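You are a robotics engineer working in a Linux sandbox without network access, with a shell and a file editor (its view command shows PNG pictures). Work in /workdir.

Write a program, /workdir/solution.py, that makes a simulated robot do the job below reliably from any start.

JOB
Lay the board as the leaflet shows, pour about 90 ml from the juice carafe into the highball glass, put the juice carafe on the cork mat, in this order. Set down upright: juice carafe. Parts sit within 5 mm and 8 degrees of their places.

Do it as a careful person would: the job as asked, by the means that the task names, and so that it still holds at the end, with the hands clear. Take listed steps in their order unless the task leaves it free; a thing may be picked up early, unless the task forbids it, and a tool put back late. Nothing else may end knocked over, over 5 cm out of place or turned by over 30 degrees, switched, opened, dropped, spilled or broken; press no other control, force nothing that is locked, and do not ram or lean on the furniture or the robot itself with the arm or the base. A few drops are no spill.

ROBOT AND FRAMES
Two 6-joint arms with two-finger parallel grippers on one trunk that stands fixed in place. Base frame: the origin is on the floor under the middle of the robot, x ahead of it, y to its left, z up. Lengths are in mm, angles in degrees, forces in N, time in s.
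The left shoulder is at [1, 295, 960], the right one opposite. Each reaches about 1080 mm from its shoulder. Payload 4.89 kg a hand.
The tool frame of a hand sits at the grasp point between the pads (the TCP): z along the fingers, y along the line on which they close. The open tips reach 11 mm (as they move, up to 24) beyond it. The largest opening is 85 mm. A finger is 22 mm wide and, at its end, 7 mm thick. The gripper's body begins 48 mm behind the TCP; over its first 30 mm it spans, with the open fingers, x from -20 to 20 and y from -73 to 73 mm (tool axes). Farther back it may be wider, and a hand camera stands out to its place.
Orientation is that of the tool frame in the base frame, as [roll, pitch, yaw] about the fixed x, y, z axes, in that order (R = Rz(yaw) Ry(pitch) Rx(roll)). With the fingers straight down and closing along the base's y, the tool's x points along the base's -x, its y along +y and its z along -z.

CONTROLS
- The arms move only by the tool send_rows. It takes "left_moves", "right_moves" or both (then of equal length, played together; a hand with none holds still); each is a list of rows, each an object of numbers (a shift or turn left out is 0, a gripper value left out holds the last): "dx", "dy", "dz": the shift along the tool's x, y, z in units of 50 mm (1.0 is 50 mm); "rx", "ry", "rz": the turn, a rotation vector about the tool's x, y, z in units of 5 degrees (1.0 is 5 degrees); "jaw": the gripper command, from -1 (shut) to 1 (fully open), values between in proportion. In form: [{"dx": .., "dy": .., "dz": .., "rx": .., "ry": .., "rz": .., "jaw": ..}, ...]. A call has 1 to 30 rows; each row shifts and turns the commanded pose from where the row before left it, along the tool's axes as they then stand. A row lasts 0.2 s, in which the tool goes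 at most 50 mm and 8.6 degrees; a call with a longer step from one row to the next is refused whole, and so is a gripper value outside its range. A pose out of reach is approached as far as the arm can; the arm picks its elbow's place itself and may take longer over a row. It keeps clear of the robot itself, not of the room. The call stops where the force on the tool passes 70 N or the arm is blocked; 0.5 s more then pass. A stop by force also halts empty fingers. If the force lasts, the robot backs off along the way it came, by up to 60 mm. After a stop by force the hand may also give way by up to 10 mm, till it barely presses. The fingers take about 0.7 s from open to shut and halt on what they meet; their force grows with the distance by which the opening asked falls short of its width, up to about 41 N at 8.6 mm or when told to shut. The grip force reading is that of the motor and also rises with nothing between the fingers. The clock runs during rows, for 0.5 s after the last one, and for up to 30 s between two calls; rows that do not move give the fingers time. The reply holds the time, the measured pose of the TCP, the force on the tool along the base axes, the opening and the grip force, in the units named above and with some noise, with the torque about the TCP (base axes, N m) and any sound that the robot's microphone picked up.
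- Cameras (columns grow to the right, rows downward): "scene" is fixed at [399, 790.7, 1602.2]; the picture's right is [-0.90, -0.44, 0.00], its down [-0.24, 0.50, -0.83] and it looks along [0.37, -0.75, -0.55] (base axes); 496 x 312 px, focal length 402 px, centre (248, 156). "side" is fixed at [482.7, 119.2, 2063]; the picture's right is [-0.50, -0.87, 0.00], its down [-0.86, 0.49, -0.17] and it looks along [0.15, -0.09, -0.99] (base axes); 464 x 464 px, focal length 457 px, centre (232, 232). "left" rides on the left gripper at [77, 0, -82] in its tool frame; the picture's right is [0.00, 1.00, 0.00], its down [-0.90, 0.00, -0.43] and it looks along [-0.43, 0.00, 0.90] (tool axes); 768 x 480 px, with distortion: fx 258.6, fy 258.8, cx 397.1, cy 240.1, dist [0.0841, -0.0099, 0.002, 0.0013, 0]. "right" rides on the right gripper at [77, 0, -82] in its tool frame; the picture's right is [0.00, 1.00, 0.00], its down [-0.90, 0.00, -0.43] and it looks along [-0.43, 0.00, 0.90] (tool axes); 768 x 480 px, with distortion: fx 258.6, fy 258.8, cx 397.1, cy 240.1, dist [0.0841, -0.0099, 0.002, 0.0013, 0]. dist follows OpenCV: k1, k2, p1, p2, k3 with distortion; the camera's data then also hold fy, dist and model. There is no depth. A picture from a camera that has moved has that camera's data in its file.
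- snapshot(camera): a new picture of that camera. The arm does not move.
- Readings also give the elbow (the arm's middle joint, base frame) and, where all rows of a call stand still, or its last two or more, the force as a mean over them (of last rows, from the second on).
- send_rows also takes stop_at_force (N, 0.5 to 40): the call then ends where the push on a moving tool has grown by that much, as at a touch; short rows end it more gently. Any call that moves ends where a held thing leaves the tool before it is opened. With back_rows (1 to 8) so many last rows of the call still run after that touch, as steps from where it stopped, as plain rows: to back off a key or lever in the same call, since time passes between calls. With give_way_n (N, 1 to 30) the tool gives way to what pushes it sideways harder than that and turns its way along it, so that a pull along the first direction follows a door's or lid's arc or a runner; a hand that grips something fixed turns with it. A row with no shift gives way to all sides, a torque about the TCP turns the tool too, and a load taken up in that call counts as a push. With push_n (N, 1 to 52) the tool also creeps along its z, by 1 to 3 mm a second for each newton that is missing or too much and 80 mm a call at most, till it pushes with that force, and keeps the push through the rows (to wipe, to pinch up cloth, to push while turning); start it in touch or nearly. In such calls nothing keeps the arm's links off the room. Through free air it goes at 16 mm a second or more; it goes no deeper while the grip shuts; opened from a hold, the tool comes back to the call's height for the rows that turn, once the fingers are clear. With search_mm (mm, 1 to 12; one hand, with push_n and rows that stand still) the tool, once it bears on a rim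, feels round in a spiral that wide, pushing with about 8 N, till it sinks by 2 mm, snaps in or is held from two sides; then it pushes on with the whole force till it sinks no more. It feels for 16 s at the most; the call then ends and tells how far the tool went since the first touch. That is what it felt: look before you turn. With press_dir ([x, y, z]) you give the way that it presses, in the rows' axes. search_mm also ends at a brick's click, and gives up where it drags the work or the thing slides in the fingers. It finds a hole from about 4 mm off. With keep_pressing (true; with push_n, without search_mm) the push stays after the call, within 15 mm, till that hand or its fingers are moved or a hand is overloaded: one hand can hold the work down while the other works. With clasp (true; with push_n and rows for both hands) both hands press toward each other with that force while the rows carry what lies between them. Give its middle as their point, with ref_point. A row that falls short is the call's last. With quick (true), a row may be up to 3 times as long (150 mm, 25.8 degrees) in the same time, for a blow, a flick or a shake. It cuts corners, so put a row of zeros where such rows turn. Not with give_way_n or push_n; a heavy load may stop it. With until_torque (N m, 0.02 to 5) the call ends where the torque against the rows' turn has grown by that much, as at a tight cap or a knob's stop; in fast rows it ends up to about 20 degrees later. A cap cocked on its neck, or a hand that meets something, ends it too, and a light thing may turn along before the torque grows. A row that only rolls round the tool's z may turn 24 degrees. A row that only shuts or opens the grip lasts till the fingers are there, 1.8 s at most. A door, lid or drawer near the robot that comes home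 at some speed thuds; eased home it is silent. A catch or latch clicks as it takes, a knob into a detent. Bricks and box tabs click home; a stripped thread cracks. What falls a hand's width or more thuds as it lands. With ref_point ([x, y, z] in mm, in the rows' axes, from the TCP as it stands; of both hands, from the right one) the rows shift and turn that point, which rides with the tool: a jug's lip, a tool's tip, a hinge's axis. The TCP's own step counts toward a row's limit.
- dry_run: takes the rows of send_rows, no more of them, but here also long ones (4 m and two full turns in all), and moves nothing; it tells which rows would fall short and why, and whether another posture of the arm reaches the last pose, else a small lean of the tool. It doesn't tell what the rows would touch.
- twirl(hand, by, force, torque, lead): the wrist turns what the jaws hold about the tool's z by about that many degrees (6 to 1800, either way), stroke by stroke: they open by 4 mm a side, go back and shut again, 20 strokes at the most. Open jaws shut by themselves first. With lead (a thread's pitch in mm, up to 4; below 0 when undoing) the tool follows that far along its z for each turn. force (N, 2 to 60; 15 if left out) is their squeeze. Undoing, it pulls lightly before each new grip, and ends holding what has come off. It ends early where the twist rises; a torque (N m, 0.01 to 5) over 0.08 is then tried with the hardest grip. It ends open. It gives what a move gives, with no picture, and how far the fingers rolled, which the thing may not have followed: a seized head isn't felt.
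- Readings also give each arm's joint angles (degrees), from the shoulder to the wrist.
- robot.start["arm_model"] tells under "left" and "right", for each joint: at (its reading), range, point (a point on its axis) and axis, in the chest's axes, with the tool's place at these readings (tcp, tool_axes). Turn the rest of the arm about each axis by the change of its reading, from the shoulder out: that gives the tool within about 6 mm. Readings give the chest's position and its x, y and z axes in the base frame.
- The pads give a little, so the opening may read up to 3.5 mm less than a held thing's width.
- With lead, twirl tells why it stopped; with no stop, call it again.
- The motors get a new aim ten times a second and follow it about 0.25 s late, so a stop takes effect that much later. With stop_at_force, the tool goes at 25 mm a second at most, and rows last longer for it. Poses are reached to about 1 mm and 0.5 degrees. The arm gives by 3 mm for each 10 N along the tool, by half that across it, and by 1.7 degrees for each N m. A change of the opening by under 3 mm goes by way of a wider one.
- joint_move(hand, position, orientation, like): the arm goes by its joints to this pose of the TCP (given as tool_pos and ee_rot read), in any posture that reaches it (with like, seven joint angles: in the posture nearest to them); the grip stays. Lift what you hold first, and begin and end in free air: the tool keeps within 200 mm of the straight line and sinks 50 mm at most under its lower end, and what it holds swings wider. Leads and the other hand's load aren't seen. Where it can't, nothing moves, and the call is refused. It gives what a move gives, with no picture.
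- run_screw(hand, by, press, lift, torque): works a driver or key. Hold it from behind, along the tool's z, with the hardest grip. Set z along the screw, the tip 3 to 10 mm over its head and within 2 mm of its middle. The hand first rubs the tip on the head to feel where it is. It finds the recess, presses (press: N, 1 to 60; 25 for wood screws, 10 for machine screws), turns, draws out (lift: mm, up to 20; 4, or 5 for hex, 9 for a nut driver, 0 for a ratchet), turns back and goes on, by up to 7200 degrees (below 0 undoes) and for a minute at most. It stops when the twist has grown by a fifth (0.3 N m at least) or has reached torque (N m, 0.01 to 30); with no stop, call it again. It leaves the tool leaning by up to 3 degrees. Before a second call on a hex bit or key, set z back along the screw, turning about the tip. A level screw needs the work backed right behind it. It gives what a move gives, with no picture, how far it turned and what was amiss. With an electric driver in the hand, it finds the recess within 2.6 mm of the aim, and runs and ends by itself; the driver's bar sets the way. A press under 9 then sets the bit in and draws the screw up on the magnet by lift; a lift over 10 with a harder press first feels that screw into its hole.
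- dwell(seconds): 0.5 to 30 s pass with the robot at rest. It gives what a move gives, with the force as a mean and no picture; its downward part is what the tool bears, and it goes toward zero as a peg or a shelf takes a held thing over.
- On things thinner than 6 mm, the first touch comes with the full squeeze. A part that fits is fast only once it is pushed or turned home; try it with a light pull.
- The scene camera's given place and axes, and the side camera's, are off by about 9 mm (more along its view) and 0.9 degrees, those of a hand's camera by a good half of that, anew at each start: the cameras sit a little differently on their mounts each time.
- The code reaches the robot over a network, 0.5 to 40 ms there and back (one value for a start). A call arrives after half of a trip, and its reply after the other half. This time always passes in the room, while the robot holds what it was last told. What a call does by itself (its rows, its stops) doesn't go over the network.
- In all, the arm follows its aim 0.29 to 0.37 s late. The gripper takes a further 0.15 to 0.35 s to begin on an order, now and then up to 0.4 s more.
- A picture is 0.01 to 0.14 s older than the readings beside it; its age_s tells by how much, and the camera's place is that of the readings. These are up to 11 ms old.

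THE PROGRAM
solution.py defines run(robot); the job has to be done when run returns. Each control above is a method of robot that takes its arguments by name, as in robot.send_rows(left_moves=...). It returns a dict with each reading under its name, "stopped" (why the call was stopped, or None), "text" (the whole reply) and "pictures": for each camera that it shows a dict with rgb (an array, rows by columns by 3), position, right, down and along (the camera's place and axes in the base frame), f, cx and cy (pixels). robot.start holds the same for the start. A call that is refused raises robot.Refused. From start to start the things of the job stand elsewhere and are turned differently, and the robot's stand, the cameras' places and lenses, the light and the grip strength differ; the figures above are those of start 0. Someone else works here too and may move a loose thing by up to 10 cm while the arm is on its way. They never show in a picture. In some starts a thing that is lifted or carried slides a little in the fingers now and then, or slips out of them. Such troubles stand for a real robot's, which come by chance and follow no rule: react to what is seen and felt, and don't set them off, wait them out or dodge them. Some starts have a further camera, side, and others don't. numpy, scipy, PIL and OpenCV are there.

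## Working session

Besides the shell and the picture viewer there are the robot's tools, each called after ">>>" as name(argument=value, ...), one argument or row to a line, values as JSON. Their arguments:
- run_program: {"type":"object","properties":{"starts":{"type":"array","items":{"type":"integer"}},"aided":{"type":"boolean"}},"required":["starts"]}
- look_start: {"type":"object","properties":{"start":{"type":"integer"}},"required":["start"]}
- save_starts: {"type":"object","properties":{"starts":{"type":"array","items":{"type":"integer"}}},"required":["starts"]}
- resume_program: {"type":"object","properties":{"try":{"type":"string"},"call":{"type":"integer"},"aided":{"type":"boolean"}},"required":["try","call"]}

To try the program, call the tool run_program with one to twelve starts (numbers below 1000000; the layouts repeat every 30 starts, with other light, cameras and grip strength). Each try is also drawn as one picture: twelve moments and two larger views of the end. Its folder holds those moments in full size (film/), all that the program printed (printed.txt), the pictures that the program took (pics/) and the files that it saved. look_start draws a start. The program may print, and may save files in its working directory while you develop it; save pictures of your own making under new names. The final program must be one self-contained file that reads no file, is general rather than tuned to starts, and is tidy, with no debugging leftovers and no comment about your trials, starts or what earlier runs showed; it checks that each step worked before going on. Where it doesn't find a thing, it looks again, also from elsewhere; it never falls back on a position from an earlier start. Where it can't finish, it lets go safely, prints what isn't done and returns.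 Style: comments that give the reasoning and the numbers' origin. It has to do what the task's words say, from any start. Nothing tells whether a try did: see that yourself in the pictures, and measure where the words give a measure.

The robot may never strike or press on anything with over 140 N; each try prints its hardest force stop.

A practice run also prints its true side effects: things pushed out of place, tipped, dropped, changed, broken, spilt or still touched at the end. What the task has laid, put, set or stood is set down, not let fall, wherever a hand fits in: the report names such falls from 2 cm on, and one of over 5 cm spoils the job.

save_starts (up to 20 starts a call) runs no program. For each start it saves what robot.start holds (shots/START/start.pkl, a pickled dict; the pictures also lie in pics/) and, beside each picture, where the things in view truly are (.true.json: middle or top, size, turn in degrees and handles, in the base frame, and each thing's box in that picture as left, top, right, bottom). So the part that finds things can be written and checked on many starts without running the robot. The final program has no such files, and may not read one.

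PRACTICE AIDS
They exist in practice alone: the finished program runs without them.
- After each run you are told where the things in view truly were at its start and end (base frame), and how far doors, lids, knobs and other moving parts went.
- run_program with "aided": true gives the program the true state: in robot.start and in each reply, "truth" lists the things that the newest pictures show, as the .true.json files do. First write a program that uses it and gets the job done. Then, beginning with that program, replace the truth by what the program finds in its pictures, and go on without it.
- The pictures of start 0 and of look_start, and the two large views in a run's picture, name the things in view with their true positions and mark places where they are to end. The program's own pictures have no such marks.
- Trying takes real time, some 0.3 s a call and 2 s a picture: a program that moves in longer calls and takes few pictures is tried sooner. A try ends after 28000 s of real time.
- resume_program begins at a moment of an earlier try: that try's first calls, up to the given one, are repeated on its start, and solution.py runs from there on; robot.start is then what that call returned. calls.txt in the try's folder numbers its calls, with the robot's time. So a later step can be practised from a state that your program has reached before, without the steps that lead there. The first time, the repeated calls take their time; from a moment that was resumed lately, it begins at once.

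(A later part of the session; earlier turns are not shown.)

>>> run_program(
  starts=[242,244,246,259,263,264,267,251,253,266,256,265],
  aided=true,
)

```text
start 242: the program ran to its end; ended at 643 s after 308 calls; force stops 0; side effects: none; picture: runs/021_start242/film.png
truly, at the start (base frame, mm): serving board middle [664.0, -40.0, 956.0], turned 91.0 degrees; highball glass middle [532.0, -516.0, 1017.0], turned 52.0 degrees; large ice cube middle [767.0, 64.0, 959.0], turned 153.0 degrees; large ice cube middle [970.0, 142.0, 959.0], turned -63.0 degrees; large ice cube middle [955.0, 260.0, 959.0], turned -68.0 degrees; large ice cube middle [761.0, 208.0, 963.0], turned 114.0 degrees; notched orange wedge middle [841.0, 92.0, 951.0], turned 1.0 degrees; almond ramekin middle [808.0, -46.0, 962.0], turned -128.0 degrees; copper straw middle [803.0, -211.0, 965.0], turned -53.0 degrees; juice carafe middle [634.0, -296.0, 1018.0], turned -176.0 degrees; cork mat top [720.0, -410.0, 950.0], turned -90.0 degrees; rocks glass middle [510.0, -40.0, 1002.0], turned -79.0 degrees
truly, at the end (base frame, mm): serving board middle [664.0, -40.0, 956.0], turned 91.0 degrees; highball glass middle [647.0, -90.0, 1032.0], turned 127.0 degrees; large ice cube middle [646.0, -91.0, 986.0], turned 121.0 degrees; large ice cube middle [646.0, -90.0, 1042.0], turned -120.0 degrees; large ice cube middle [647.0, -92.0, 1070.0], turned -150.0 degrees; large ice cube middle [645.0, -90.0, 1014.0], turned 92.0 degrees; notched orange wedge middle [646.0, -117.0, 1103.0], turned -89.0 degrees; almond ramekin middle [647.0, 22.0, 977.0], turned -145.0 degrees; copper straw middle [710.0, -40.0, 964.0], turned -90.0 degrees; juice carafe middle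 [720.0, -409.0, 1023.0], turned 19.0 degrees; cork mat top [720.0, -410.0, 950.0], turned -90.0 degrees; rocks glass middle [510.0, -40.0, 1002.0], turned -79.0 degrees; garnish cup middle [840.0, 46.0, 965.0], turned -90.0 degrees; straw rest middle [803.0, -211.0, 955.0], turned -53.0 degrees; ice pan middle [798.0, 193.0, 958.0], turned -89.0 degrees; cork mat middle [720.0, -410.0, 948.0], turned -90.0 degrees
[282] Poured 88 ml.
[304] All steps are done.
real 1393 cpu 156 sim 643 calls 309

start 244: the program crashed; ended at 624 s after 303 calls; force stops 0; side effects: none; picture: runs/021_start244/film.png
truly, at the start (base frame, mm): serving board middle [727.0, 25.0, 956.0], turned -168.0 degrees; highball glass middle [475.0, -174.0, 1017.0], turned 15.0 degrees; large ice cube middle [707.0, 177.0, 959.0], turned -125.0 degrees; large ice cube middle [849.0, 248.0, 959.0], turned 92.0 degrees; large ice cube middle [719.0, 236.0, 959.0], turned -23.0 degrees; large ice cube middle [608.0, 313.0, 959.0], turned -47.0 degrees; notched orange wedge middle [833.0, 159.0, 951.0], turned -111.0 degrees; almond ramekin middle [634.0, -154.0, 962.0], turned -177.0 degrees; copper straw middle [890.0, 30.0, 965.0], turned -90.0 degrees; juice carafe middle [757.0, -122.0, 1018.0], turned 71.0 degrees; cork mat top [720.0, -260.0, 950.0], turned -90.0 degrees; rocks glass middle [510.0, 110.0, 1002.0], turned -79.0 degrees
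truly, at the end (base frame, mm): serving board middle [727.0, 25.0, 956.0], turned -168.0 degrees; highball glass middle [779.0, 18.0, 1032.0], turned 27.0 degrees; large ice cube middle [780.0, 19.0, 1014.0], turned -153.0 degrees; large ice cube middle [781.0, 16.0, 1070.0], turned 117.0 degrees; large ice cube middle [779.0, 18.0, 1042.0], turned -62.0 degrees; large ice cube middle [778.0, 18.0, 986.0], turned -63.0 degrees; notched orange wedge middle [805.0, 26.0, 1103.0], turned -166.0 degrees; almond ramekin middle [670.0, -3.0, 977.0], turned 164.0 degrees; copper straw middle [717.0, 69.0, 964.0], turned 12.0 degrees; juice carafe middle [720.0, -259.0, 1023.0], turned 71.0 degrees; cork mat top [720.0, -260.0, 950.0], turned -90.0 degrees; rocks glass middle [510.0, 110.0, 1002.0], turned -79.0 degrees; cork mat middle [720.0, -260.0, 948.0], turned -90.0 degrees; straw rest middle [890.0, 30.0, 955.0], turned -90.0 degrees; garnish cup middle [789.0, 174.0, 965.0], turned -107.0 degrees; drink leaflet middle [1031.0, 56.0, 1078.0], turned -94.0 degrees
[280] Poured 87 ml.
[301] All steps are done.
real 1345 cpu 159 sim 624 calls 304
Traceback (most recent call last):
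  File "solution.py", line 2164, in run
    try: _run(spy); AFTER()
                    ~~~~~^^
  File "solution.py", line 2192, in AFTER
    room.arms.jaws(h, 85); room.go(h, p); room.arms.rest(h, 2); SPY.snapshot(camera=h); return
                           ~~~~~~~^^^^^^
  File "solution.py", line 1188, in go
    arms.move(hand, stations, STEADY if load else QUICK, upright=bool(load))
    ~~~~~~~~~^^^^^^^^^^^^^^^^^^^^^^^^^^^^^^^^^^^^^^^^^^^^^^^^^^^^^^^^^^^^^^^
  File "solution.py", line 1051, in move
    raise Failed(f"the {hand} arm stopped on its way: {why}")
<run_path>.Failed: the left arm stopped on its way: it fell short

start 246: the program ran to its end; ended at 784 s after 389 calls; force stops 0; side effects: none; picture: runs/021_start246/film.png
truly, at the start (base frame, mm): serving board middle [735.0, -76.0, 956.0], turned -79.0 degrees; highball glass middle [477.0, -128.0, 1017.0], turned -147.0 degrees; large ice cube middle [559.0, 273.0, 959.0], turned -145.0 degrees; large ice cube middle [674.0, 145.0, 959.0], turned -3.0 degrees; large ice cube middle [593.0, 210.0, 959.0], turned 128.0 degrees; large ice cube middle [984.0, 274.0, 959.0], turned -133.0 degrees; notched orange wedge middle [894.0, 179.0, 951.0], turned 93.0 degrees; almond ramekin middle [572.0, -259.0, 962.0], turned -180.0 degrees; copper straw middle [861.0, -93.0, 965.0], turned -93.0 degrees; juice carafe middle [582.0, -105.0, 1018.0], turned -63.0 degrees; cork mat top [720.0, -310.0, 950.0], turned -90.0 degrees; rocks glass middle [510.0, 60.0, 1002.0], turned -79.0 degrees
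truly, at the end (base frame, mm): serving board middle [735.0, -76.0, 956.0], turned -79.0 degrees; highball glass middle [742.0, -23.0, 1032.0], turned 164.0 degrees; large ice cube middle [743.0, -19.0, 986.0], turned -139.0 degrees; large ice cube middle [740.0, -22.0, 1042.0], turned -18.0 degrees; large ice cube middle [743.0, -26.0, 1014.0], turned 131.0 degrees; large ice cube middle [742.0, -19.0, 1070.0], turned 176.0 degrees; notched orange wedge middle [737.0, 4.0, 1103.0], turned 101.0 degrees; almond ramekin middle [763.0, -135.0, 977.0], turned 160.0 degrees; copper straw middle [690.0, -86.0, 964.0], turned -79.0 degrees; juice carafe middle [719.0, -307.0, 1023.0], turned -121.0 degrees; cork mat top [720.0, -310.0, 950.0], turned -90.0 degrees; rocks glass middle [510.0, 60.0, 1002.0], turned -79.0 degrees; straw rest middle [862.0, -93.0, 955.0], turned -93.0 degrees; garnish cup middle [816.0, 149.0, 965.0], turned -85.0 degrees; cork mat middle [720.0, -310.0, 948.0], turned -90.0 degrees; ice pan middle [790.0, 315.0, 958.0], turned -90.0 degrees
[160] Once more: the left arm stopped on its way: stopped in row 4 (left hand): the held thing left the tool; the co
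[203] Once more: the wedge has swung out of the other hand's reach.
[222] Once more: the wedge did not show where it had been.
[354] Poured 87 ml.
[374] Once more: the carafe did not show where it had been.
[385] All steps are done.
real 1532 cpu 196 sim 784 calls 390

start 259: the program ran to its end; ended at 645 s after 308 calls; force stops 0; side effects: none; picture: runs/021_start259/film.png
truly, at the start (base frame, mm): serving board middle [732.0, 58.0, 956.0], turned -93.0 degrees; highball glass middle [615.0, -257.0, 1017.0], turned -79.0 degrees; large ice cube middle [721.0, 262.0, 959.0], turned -94.0 degrees; large ice cube middle [861.0, 310.0, 963.0], turned 179.0 degrees; large ice cube middle [704.0, 385.0, 959.0], turned 107.0 degrees; large ice cube middle [650.0, 234.0, 959.0], turned 47.0 degrees; notched orange wedge middle [893.0, 172.0, 951.0], turned 48.0 degrees; almond ramekin middle [531.0, -111.0, 962.0], turned -63.0 degrees; copper straw middle [880.0, 35.0, 965.0], turned -92.0 degrees; juice carafe middle [822.0, -121.0, 1018.0], turned -151.0 degrees; cork mat top [720.0, -260.0, 950.0], turned -90.0 degrees; rocks glass middle [510.0, 110.0, 1002.0], turned -79.0 degrees
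truly, at the end (base frame, mm): serving board middle [732.0, 58.0, 956.0], turned -93.0 degrees; highball glass middle [749.0, 108.0, 1032.0], turned -25.0 degrees; large ice cube middle [747.0, 109.0, 1014.0], turned -79.0 degrees; large ice cube middle [748.0, 104.0, 1070.0], turned 177.0 degrees; large ice cube middle [751.0, 110.0, 1042.0], turned 100.0 degrees; large ice cube middle [750.0, 104.0, 986.0], turned 27.0 degrees; notched orange wedge middle [888.0, 181.0, 960.0], turned 70.0 degrees; almond ramekin middle [531.0, -111.0, 962.0], turned -63.0 degrees; copper straw middle [880.0, 35.0, 965.0], turned -92.0 degrees; juice carafe middle [822.0, -121.0, 1018.0], turned -151.0 degrees; cork mat top [720.0, -260.0, 950.0], turned -90.0 degrees; garnish cup middle [840.0, 167.0, 965.0], turned -94.0 degrees; ice pan middle [850.0, 346.0, 958.0], turned -94.0 degrees; straw rest middle [880.0, 35.0, 955.0], turned -92.0 degrees; rocks glass middle [510.0, 110.0, 1002.0], turned -79.0 degrees; drink leaflet middle [1052.0, 35.0, 1078.0], turned -90.0 degrees
[158] Once more: the left arm stopped on its way: stopped in row 6 (left hand): the held thing left the tool; the co
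[183] Once more: the wedge did not show where it had been.
[216] Once more: the wedge did not show where it had been.
[229] Once more: the wedge did not show where it had been.
[239] Once more: no grip takes the wedge to its place.
[252] Once more: the wedge did not show where it had been.
[262] Once more: no grip takes the wedge to its place.
[272] Once more: no grip takes the wedge to its place.
[285] Once more: the wedge did not show where it had been.
[295] Once more: no grip takes the wedge to its place.
[308] Once more: the wedge did not show where it had been.
real 1249 cpu 222 sim 644 calls 309

start 263: the program ran to its end; ended at 1005 s after 454 calls; force stops 0; side effects: none; picture: runs/021_start263/film.png
truly, at the start (base frame, mm): serving board middle [730.0, 4.0, 956.0], turned 66.0 degrees; highball glass middle [511.0, -278.0, 1017.0], turned -169.0 degrees; large ice cube middle [908.0, 360.0, 959.0], turned 32.0 degrees; large ice cube middle [666.0, 197.0, 959.0], turned -159.0 degrees; large ice cube middle [884.0, 232.0, 959.0], turned 140.0 degrees; large ice cube middle [594.0, 223.0, 959.0], turned 34.0 degrees; notched orange wedge middle [719.0, 219.0, 951.0], turned 78.0 degrees; almond ramekin middle [511.0, -188.0, 962.0], turned 161.0 degrees; copper straw middle [905.0, -59.0, 965.0], turned -88.0 degrees; juice carafe middle [892.0, -264.0, 1018.0], turned 90.0 degrees; cork mat top [720.0, -260.0, 950.0], turned -90.0 degrees; rocks glass middle [510.0, 110.0, 1002.0], turned -79.0 degrees
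truly, at the end (base frame, mm): serving board middle [730.0, 4.0, 956.0], turned 66.0 degrees; highball glass middle [698.0, -34.0, 1032.0], turned 152.0 degrees; large ice cube middle [696.0, -32.0, 1070.0], turned -45.0 degrees; large ice cube middle [692.0, -35.0, 1014.0], turned -166.0 degrees; large ice cube middle [696.0, -34.0, 1042.0], turned 89.0 degrees; large ice cube middle [700.0, -35.0, 986.0], turned -14.0 degrees; notched orange wedge middle [685.0, -59.0, 1103.0], turned -115.0 degrees; almond ramekin middle [743.0, 67.0, 977.0], turned 153.0 degrees; copper straw middle [772.0, -15.0, 964.0], turned -115.0 degrees; juice carafe middle [719.0, -260.0, 1023.0], turned 17.0 degrees; cork mat top [720.0, -260.0, 950.0], turned -90.0 degrees
[77] Once more: the glass did not show where it had been.
[170] Once more: the left arm stopped on its way: stopped in row 14 (left hand): the held thing left the tool; the c
[201] Once more: the fingers met something on their way round the wedge.
[203] Once more: the left arm stopped on its way: stopped in row 9 (left hand): the held thing left the tool; the co
[227] Once more: the wedge has swung out of the other hand's reach.
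[246] Once more: the wedge did not show where it had been.
[282] Once more: the glass did not show where it had been.
[343] Once more: the straw did not show where it had been.
[375] Once more: the straw did not show where it had been.
[433] Poured 85 ml.
[454] All steps are done.
real 1731 cpu 320 sim 1005 calls 455

start 264: the program ran to its end; ended at 745 s after 354 calls; force stops 0; side effects: none; picture: runs/021_start264/film.png
truly, at the start (base frame, mm): serving board middle [703.0, 94.0, 956.0], turned -96.0 degrees; highball glass middle [472.0, -249.0, 1017.0], turned 6.0 degrees; large ice cube middle [773.0, 347.0, 963.0], turned -154.0 degrees; large ice cube middle [529.0, 291.0, 959.0], turned 92.0 degrees; large ice cube middle [713.0, 372.0, 959.0], turned -163.0 degrees; large ice cube middle [819.0, 246.0, 959.0], turned -69.0 degrees; notched orange wedge middle [851.0, 161.0, 951.0], turned -52.0 degrees; almond ramekin middle [636.0, -136.0, 962.0], turned -66.0 degrees; copper straw middle [839.0, -94.0, 965.0], turned -81.0 degrees; juice carafe middle [583.0, -284.0, 1018.0], turned -175.0 degrees; cork mat top [720.0, -260.0, 950.0], turned -90.0 degrees; rocks glass middle [510.0, 110.0, 1002.0], turned -79.0 degrees
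truly, at the end (base frame, mm): serving board middle [703.0, 94.0, 956.0], turned -96.0 degrees; highball glass middle [725.0, 143.0, 1032.0], turned -75.0 degrees; large ice cube middle [726.0, 149.0, 1070.0], turned -98.0 degrees; large ice cube middle [726.0, 141.0, 986.0], turned 69.0 degrees; large ice cube middle [722.0, 140.0, 1014.0], turned 160.0 degrees; large ice cube middle [725.0, 138.0, 1042.0], turned -96.0 degrees; notched orange wedge middle [727.0, 169.0, 1103.0], turned -95.0 degrees; almond ramekin middle [712.0, 30.0, 977.0], turned -88.0 degrees; copper straw middle [657.0, 99.0, 964.0], turned -96.0 degrees; juice carafe middle [721.0, -260.0, 1023.0], turned 154.0 degrees; cork mat top [720.0, -260.0, 950.0], turned -90.0 degrees; rocks glass middle [510.0, 110.0, 1002.0], turned -79.0 degrees; straw rest middle [839.0, -94.0, 955.0], turned -81.0 degrees; garnish cup middle [890.0, 192.0, 965.0], turned -100.0 degrees; ice pan middle [801.0, 395.0, 958.0], turned -71.0 degrees; cork mat middle [720.0, -260.0, 948.0], turned -90.0 degrees
[187] Once more: the glass did not show where it had been.
[269] Once more: the straw did not show where it had been.
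[327] Poured 89 ml.
[349] All steps are done.
real 1554 cpu 209 sim 745 calls 355

start 267: the program ran to its end; ended at 777 s after 396 calls; force stops 0; side effects: none; picture: runs/021_start267/film.png
truly, at the start (base frame, mm): serving board middle [715.0, -200.0, 956.0], turned 93.0 degrees; highball glass middle [467.0, -370.0, 1017.0], turned 79.0 degrees; large ice cube middle [786.0, 248.0, 963.0], turned -163.0 degrees; large ice cube middle [657.0, 0.0, 959.0], turned 61.0 degrees; large ice cube middle [792.0, -21.0, 959.0], turned 75.0 degrees; large ice cube middle [906.0, 219.0, 959.0], turned 160.0 degrees; notched orange wedge middle [862.0, 49.0, 951.0], turned 61.0 degrees; almond ramekin middle [579.0, -322.0, 962.0], turned -96.0 degrees; copper straw middle [860.0, -232.0, 965.0], turned -117.0 degrees; juice carafe middle [747.0, -512.0, 1018.0], turned 17.0 degrees; cork mat top [720.0, -410.0, 950.0], turned -90.0 degrees; rocks glass middle [510.0, -40.0, 1002.0], turned -79.0 degrees
truly, at the end (base frame, mm): serving board middle [715.0, -200.0, 956.0], turned 93.0 degrees; highball glass middle [702.0, -250.0, 1032.0], turned 82.0 degrees; large ice cube middle [701.0, -251.0, 1042.0], turned -131.0 degrees; large ice cube middle [696.0, -251.0, 986.0], turned 19.0 degrees; large ice cube middle [706.0, -254.0, 1014.0], turned 33.0 degrees; large ice cube middle [704.0, -250.0, 1070.0], turned 139.0 degrees; notched orange wedge middle [703.0, -278.0, 1103.0], turned 93.0 degrees; almond ramekin middle [695.0, -140.0, 977.0], turned -111.0 degrees; copper straw middle [761.0, -199.0, 964.0], turned 93.0 degrees; juice carafe middle [720.0, -410.0, 1023.0], turned 45.0 degrees; cork mat top [720.0, -410.0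, 950.0], turned -90.0 degrees; rocks glass middle [510.0, -40.0, 1002.0], turned -79.0 degrees; cork mat middle [720.0, -410.0, 948.0], turned -90.0 degrees; straw rest middle [860.0, -232.0, 955.0], turned -117.0 degrees; garnish cup middle [780.0, 75.0, 965.0], turned -78.0 degrees
[144] Once more: the cube did not show where it had been.
[197] Once more: the wedge did not show where it had been.
[245] Once more: the ramekin did not show where it had been.
[294] Once more: the straw did not show where it had been.
[314] Once more: the fingers shut to 3 mm, which is not the straw.
[371] Poured 86 ml.
[392] All steps are done.
real 1510 cpu 189 sim 777 calls 397

start 251: the program crashed; ended at 661 s after 320 calls; force stops 0; side effects: none; picture: runs/021_start251/film.png
truly, at the start (base frame, mm): serving board middle [752.0, 2.0, 956.0], turned -96.0 degrees; highball glass middle [565.0, -230.0, 1017.0], turned -84.0 degrees; large ice cube middle [743.0, 224.0, 959.0], turned -26.0 degrees; large ice cube middle [496.0, 274.0, 959.0], turned 95.0 degrees; large ice cube middle [656.0, 281.0, 959.0], turned 112.0 degrees; large ice cube middle [522.0, -10.0, 959.0], turned 126.0 degrees; notched orange wedge middle [881.0, 208.0, 960.0], turned -47.0 degrees; almond ramekin middle [452.0, -80.0, 962.0], turned -13.0 degrees; copper straw middle [896.0, -2.0, 965.0], turned -76.0 degrees; juice carafe middle [598.0, -23.0, 1018.0], turned -95.0 degrees; cork mat top [720.0, -260.0, 950.0], turned -90.0 degrees; rocks glass middle [510.0, 110.0, 1002.0], turned -79.0 degrees
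truly, at the end (base frame, mm): serving board middle [752.0, 2.0, 956.0], turned -96.0 degrees; highball glass middle [774.0, 50.0, 1032.0], turned -30.0 degrees; large ice cube middle [778.0, 43.0, 1070.0], turned -66.0 degrees; large ice cube middle [778.0, 48.0, 1014.0], turned 130.0 degrees; large ice cube middle [777.0, 48.0, 1042.0], turned 130.0 degrees; large ice cube middle [771.0, 52.0, 986.0], turned 99.0 degrees; notched orange wedge middle [779.0, 77.0, 1103.0], turned -96.0 degrees; almond ramekin middle [763.0, -61.0, 977.0], turned -64.0 degrees; copper straw middle [708.0, 7.0, 964.0], turned -96.0 degrees; juice carafe middle [720.0, -261.0, 1023.0], turned -102.0 degrees; cork mat top [720.0, -260.0, 950.0], turned -90.0 degrees; rocks glass middle [510.0, 110.0, 1002.0], turned -79.0 degrees; garnish cup middle [808.0, 180.0, 965.0], turned -99.0 degrees; straw rest middle [897.0, -2.0, 955.0], turned -76.0 degrees; cork mat middle [720.0, -260.0, 948.0], turned -90.0 degrees; drink leaflet middle [1046.0, 22.0, 1078.0], turned -87.0 degrees
[238] Once more: the straw did not show where it had been.
[296] Poured 91 ml.
[318] All steps are done.
real 1407 cpu 181 sim 661 calls 321
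Traceback (most recent call last):
  File "solution.py", line 2164, in run
    try: _run(spy); AFTER()
                    ~~~~~^^
  File "solution.py", line 2192, in AFTER
    room.arms.jaws(h, 85); room.go(h, p); room.arms.rest(h, 2); SPY.snapshot(camera=h); return
                           ~~~~~~~^^^^^^
  File "solution.py", line 1188, in go
    arms.move(hand, stations, STEADY if load else QUICK, upright=bool(load))
    ~~~~~~~~~^^^^^^^^^^^^^^^^^^^^^^^^^^^^^^^^^^^^^^^^^^^^^^^^^^^^^^^^^^^^^^^
  File "solution.py", line 1051, in move
    raise Failed(f"the {hand} arm stopped on its way: {why}")
<run_path>.Failed: the left arm stopped on its way: it fell short

start 253: the program ran to its end; ended at 694 s after 363 calls; force stops 0; side effects: none; picture: runs/021_start253/film.png
truly, at the start (base frame, mm): serving board middle [723.0, 106.0, 956.0], turned -177.0 degrees; highball glass middle [607.0, -81.0, 1017.0], turned -56.0 degrees; large ice cube middle [673.0, 272.0, 959.0], turned 29.0 degrees; large ice cube middle [914.0, 476.0, 963.0], turned -25.0 degrees; large ice cube middle [611.0, 215.0, 959.0], turned 62.0 degrees; large ice cube middle [654.0, 488.0, 959.0], turned 0.0 degrees; notched orange wedge middle [815.0, 224.0, 960.0], turned 49.0 degrees; almond ramekin middle [469.0, -111.0, 962.0], turned -3.0 degrees; copper straw middle [903.0, 182.0, 965.0], turned -82.0 degrees; juice carafe middle [887.0, -117.0, 1018.0], turned -119.0 degrees; cork mat top [720.0, -160.0, 950.0], turned -90.0 degrees; rocks glass middle [510.0, 210.0, 1002.0], turned -79.0 degrees
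truly, at the end (base frame, mm): serving board middle [723.0, 106.0, 956.0], turned -177.0 degrees; highball glass middle [774.0, 92.0, 1032.0], turned -98.0 degrees; large ice cube middle [776.0, 91.0, 1014.0], turned 34.0 degrees; large ice cube middle [776.0, 93.0, 1070.0], turned -72.0 degrees; large ice cube middle [776.0, 91.0, 986.0], turned 93.0 degrees; large ice cube middle [776.0, 89.0, 1042.0], turned 19.0 degrees; notched orange wedge middle [802.0, 93.0, 1103.0], turned -177.0 degrees; almond ramekin middle [662.0, 85.0, 977.0], turned -45.0 degrees; copper straw middle [722.0, 152.0, 964.0], turned 4.0 degrees; juice carafe middle [719.0, -161.0, 1023.0], turned 115.0 degrees; cork mat top [720.0, -160.0, 950.0], turned -90.0 degrees; rocks glass middle [510.0, 210.0, 1002.0], turned -79.0 degrees; cork mat middle [720.0, -160.0, 948.0], turned -90.0 degrees; garnish cup middle [764.0, 285.0, 965.0], turned -76.0 degrees; straw rest middle [903.0, 182.0, 955.0], turned -82.0 degrees; drink leaflet middle [1042.0, 114.0, 1078.0], turned -89.0 degrees
[224] Once more: the straw did not show where it had been.
[253] Once more: the straw did not show where it had been.
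[290] Once more: the carafe did not show where it had been.
[338] Poured 90 ml.
[359] All steps are done.
real 1398 cpu 166 sim 694 calls 364

start 266: the program crashed; ended at 651 s after 318 calls; force stops 0; side effects: none; picture: runs/021_start266/film.png
truly, at the start (base frame, mm): serving board middle [773.0, 126.0, 956.0], turned -91.0 degrees; highball glass middle [597.0, -180.0, 1017.0], turned 115.0 degrees; large ice cube middle [749.0, 294.0, 959.0], turned 90.0 degrees; large ice cube middle [687.0, 303.0, 959.0], turned -157.0 degrees; large ice cube middle [595.0, 214.0, 959.0], turned -180.0 degrees; large ice cube middle [917.0, 381.0, 959.0], turned 110.0 degrees; notched orange wedge middle [844.0, 264.0, 960.0], turned 150.0 degrees; almond ramekin middle [481.0, 45.0, 962.0], turned 0.0 degrees; copper straw middle [907.0, 86.0, 965.0], turned -89.0 degrees; juice carafe middle [566.0, 106.0, 1018.0], turned 92.0 degrees; cork mat top [720.0, -160.0, 950.0], turned -90.0 degrees; rocks glass middle [510.0, 210.0, 1002.0], turned -79.0 degrees
truly, at the end (base frame, mm): serving board middle [773.0, 126.0, 956.0], turned -91.0 degrees; highball glass middle [789.0, 178.0, 1032.0], turned 158.0 degrees; large ice cube middle [789.0, 182.0, 1042.0], turned 102.0 degrees; large ice cube middle [794.0, 183.0, 1014.0], turned -151.0 degrees; large ice cube middle [784.0, 176.0, 986.0], turned -90.0 degrees; large ice cube middle [786.0, 175.0, 1070.0], turned 120.0 degrees; notched orange wedge middle [789.0, 205.0, 1103.0], turned 89.0 degrees; almond ramekin middle [788.0, 64.0, 977.0], turned -32.0 degrees; copper straw middle [726.0, 125.0, 964.0], turned 89.0 degrees; juice carafe middle [720.0, -161.0, 1023.0], turned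 105.0 degrees; cork mat top [720.0, -160.0, 950.0], turned -90.0 degrees; rocks glass middle [510.0, 210.0, 1002.0], turned -79.0 degrees; straw rest middle [907.0, 86.0, 955.0], turned -89.0 degrees; cork mat middle [720.0, -160.0, 948.0], turned -90.0 degrees; garnish cup middle [876.0, 331.0, 965.0], turned -91.0 degrees; drink leaflet middle [1043.0, 114.0, 1078.0], turned -92.0 degrees
[95] Once more: the glass did not show where it had been.
[295] Poured 88 ml.
[316] All steps are done.
real 1354 cpu 174 sim 651 calls 319
Traceback (most recent call last):
  File "solution.py", line 2164, in run
    try: _run(spy); AFTER()
                    ~~~~~^^
  File "solution.py", line 2192, in AFTER
    room.arms.jaws(h, 85); room.go(h, p); room.arms.rest(h, 2); SPY.snapshot(camera=h); return
                           ~~~~~~~^^^^^^
  File "solution.py", line 1188, in go
    arms.move(hand, stations, STEADY if load else QUICK, upright=bool(load))
    ~~~~~~~~~^^^^^^^^^^^^^^^^^^^^^^^^^^^^^^^^^^^^^^^^^^^^^^^^^^^^^^^^^^^^^^^
  File "solution.py", line 1051, in move
    raise Failed(f"the {hand} arm stopped on its way: {why}")
<run_path>.Failed: the left arm stopped on its way: it fell short

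start 256: the program ran to its end; ended at 650 s after 324 calls; force stops 0; side effects: none; picture: runs/021_start256/film.png
truly, at the start (base frame, mm): serving board middle [610.0, 519.0, 956.0], turned -49.0 degrees; highball glass middle [514.0, 271.0, 1017.0], turned 141.0 degrees; large ice cube middle [436.0, 353.0, 959.0], turned -107.0 degrees; large ice cube middle [581.0, 778.0, 959.0], turned -87.0 degrees; large ice cube middle [400.0, 584.0, 959.0], turned 78.0 degrees; large ice cube middle [240.0, 678.0, 959.0], turned -3.0 degrees; notched orange wedge middle [516.0, 724.0, 983.0], turned -23.0 degrees; almond ramekin middle [659.0, 222.0, 962.0], turned -86.0 degrees; copper straw middle [718.0, 624.0, 965.0], turned -53.0 degrees; juice carafe middle [521.0, 396.0, 1018.0], turned 175.0 degrees; cork mat top [764.0, 325.0, 950.0], turned -45.0 degrees; rocks glass middle [354.0, 438.0, 1002.0], turned -34.0 degrees
truly, at the end (base frame, mm): serving board middle [610.0, 519.0, 956.0], turned -49.0 degrees; highball glass middle [591.0, 567.0, 1032.0], turned 92.0 degrees; large ice cube middle [590.0, 570.0, 986.0], turned -123.0 degrees; large ice cube middle [590.0, 565.0, 1070.0], turned -49.0 degrees; large ice cube middle [589.0, 566.0, 1014.0], turned 116.0 degrees; large ice cube middle [591.0, 567.0, 1042.0], turned -63.0 degrees; notched orange wedge middle [573.0, 587.0, 1103.0], turned -48.0 degrees; almond ramekin middle [661.0, 483.0, 977.0], turned -88.0 degrees; copper straw middle [577.0, 488.0, 964.0], turned -48.0 degrees; juice carafe middle [762.0, 324.0, 1023.0], turned 106.0 degrees; cork mat top [764.0, 325.0, 950.0], turned -45.0 degrees; rocks glass middle [354.0, 438.0, 1002.0], turned -34.0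 degrees; cork mat middle [764.0, 325.0, 948.0], turned -45.0 degrees; straw rest middle [718.0, 624.0, 955.0], turned -53.0 degrees; garnish cup middle [492.0, 734.0, 965.0], turned -23.0 degrees; drink leaflet middle [788.0, 759.0, 1078.0], turned -45.0 degrees
[172] Once more: the glass did not show where it had been.
[213] Once more: the ramekin did not show where it had been.
[243] Once more: the straw did not show where it had been.
[299] Poured 87 ml.
[320] All steps are done.
real 1398 cpu 172 sim 650 calls 325

start 265: the program crashed; ended at 649 s after 316 calls; force stops 0; side effects: none; picture: runs/021_start265/film.png
truly, at the start (base frame, mm): serving board middle [752.0, -79.0, 956.0], turned -86.0 degrees; highball glass middle [520.0, -283.0, 1017.0], turned 123.0 degrees; large ice cube middle [697.0, 217.0, 963.0], turned -79.0 degrees; large ice cube middle [734.0, 87.0, 959.0], turned -49.0 degrees; large ice cube middle [631.0, -1.0, 959.0], turned 28.0 degrees; large ice cube middle [881.0, 227.0, 959.0], turned 77.0 degrees; notched orange wedge middle [881.0, 140.0, 983.0], turned -120.0 degrees; almond ramekin middle [610.0, -264.0, 962.0], turned -9.0 degrees; copper straw middle [886.0, -187.0, 965.0], turned -106.0 degrees; juice carafe middle [777.0, -261.0, 1018.0], turned -85.0 degrees; cork mat top [720.0, -360.0, 950.0], turned -90.0 degrees; rocks glass middle [510.0, 10.0, 1002.0], turned -79.0 degrees
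truly, at the end (base frame, mm): serving board middle [752.0, -79.0, 956.0], turned -86.0 degrees; highball glass middle [764.0, -27.0, 1032.0], turned 142.0 degrees; large ice cube middle [762.0, -31.0, 1014.0], turned -115.0 degrees; large ice cube middle [765.0, -26.0, 1042.0], turned -56.0 degrees; large ice cube middle [764.0, -25.0, 986.0], turned -11.0 degrees; large ice cube middle [763.0, -28.0, 1070.0], turned 35.0 degrees; notched orange wedge middle [761.0, 0.0, 1103.0], turned 94.0 degrees; almond ramekin middle [773.0, -140.0, 977.0], turned -5.0 degrees; copper straw middle [706.0, -83.0, 964.0], turned -85.0 degrees; juice carafe middle [720.0, -360.0, 1023.0], turned 135.0 degrees; cork mat top [720.0, -360.0, 950.0], turned -90.0 degrees; rocks glass middle [510.0, 10.0, 1002.0], turned -79.0 degrees; ice pan middle [728.0, 233.0, 958.0], turned -80.0 degrees; garnish cup middle [867.0, 119.0, 965.0], turned -105.0 degrees; straw rest middle [886.0, -187.0, 955.0], turned -106.0 degrees; drink leaflet middle [1039.0, -72.0, 1078.0], turned -87.0 degrees
[293] Poured 93 ml.
[314] All steps are done.
real 1417 cpu 182 sim 649 calls 317
Traceback (most recent call last):
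  File "solution.py", line 2164, in run
    try: _run(spy); AFTER()
                    ~~~~~^^
  File "solution.py", line 2192, in AFTER
    room.arms.jaws(h, 85); room.go(h, p); room.arms.rest(h, 2); SPY.snapshot(camera=h); return
                           ~~~~~~~^^^^^^
  File "solution.py", line 1188, in go
    arms.move(hand, stations, STEADY if load else QUICK, upright=bool(load))
    ~~~~~~~~~^^^^^^^^^^^^^^^^^^^^^^^^^^^^^^^^^^^^^^^^^^^^^^^^^^^^^^^^^^^^^^^
  File "solution.py", line 1051, in move
    raise Failed(f"the {hand} arm stopped on its way: {why}")
<run_path>.Failed: the right arm stopped on its way: it fell short
```

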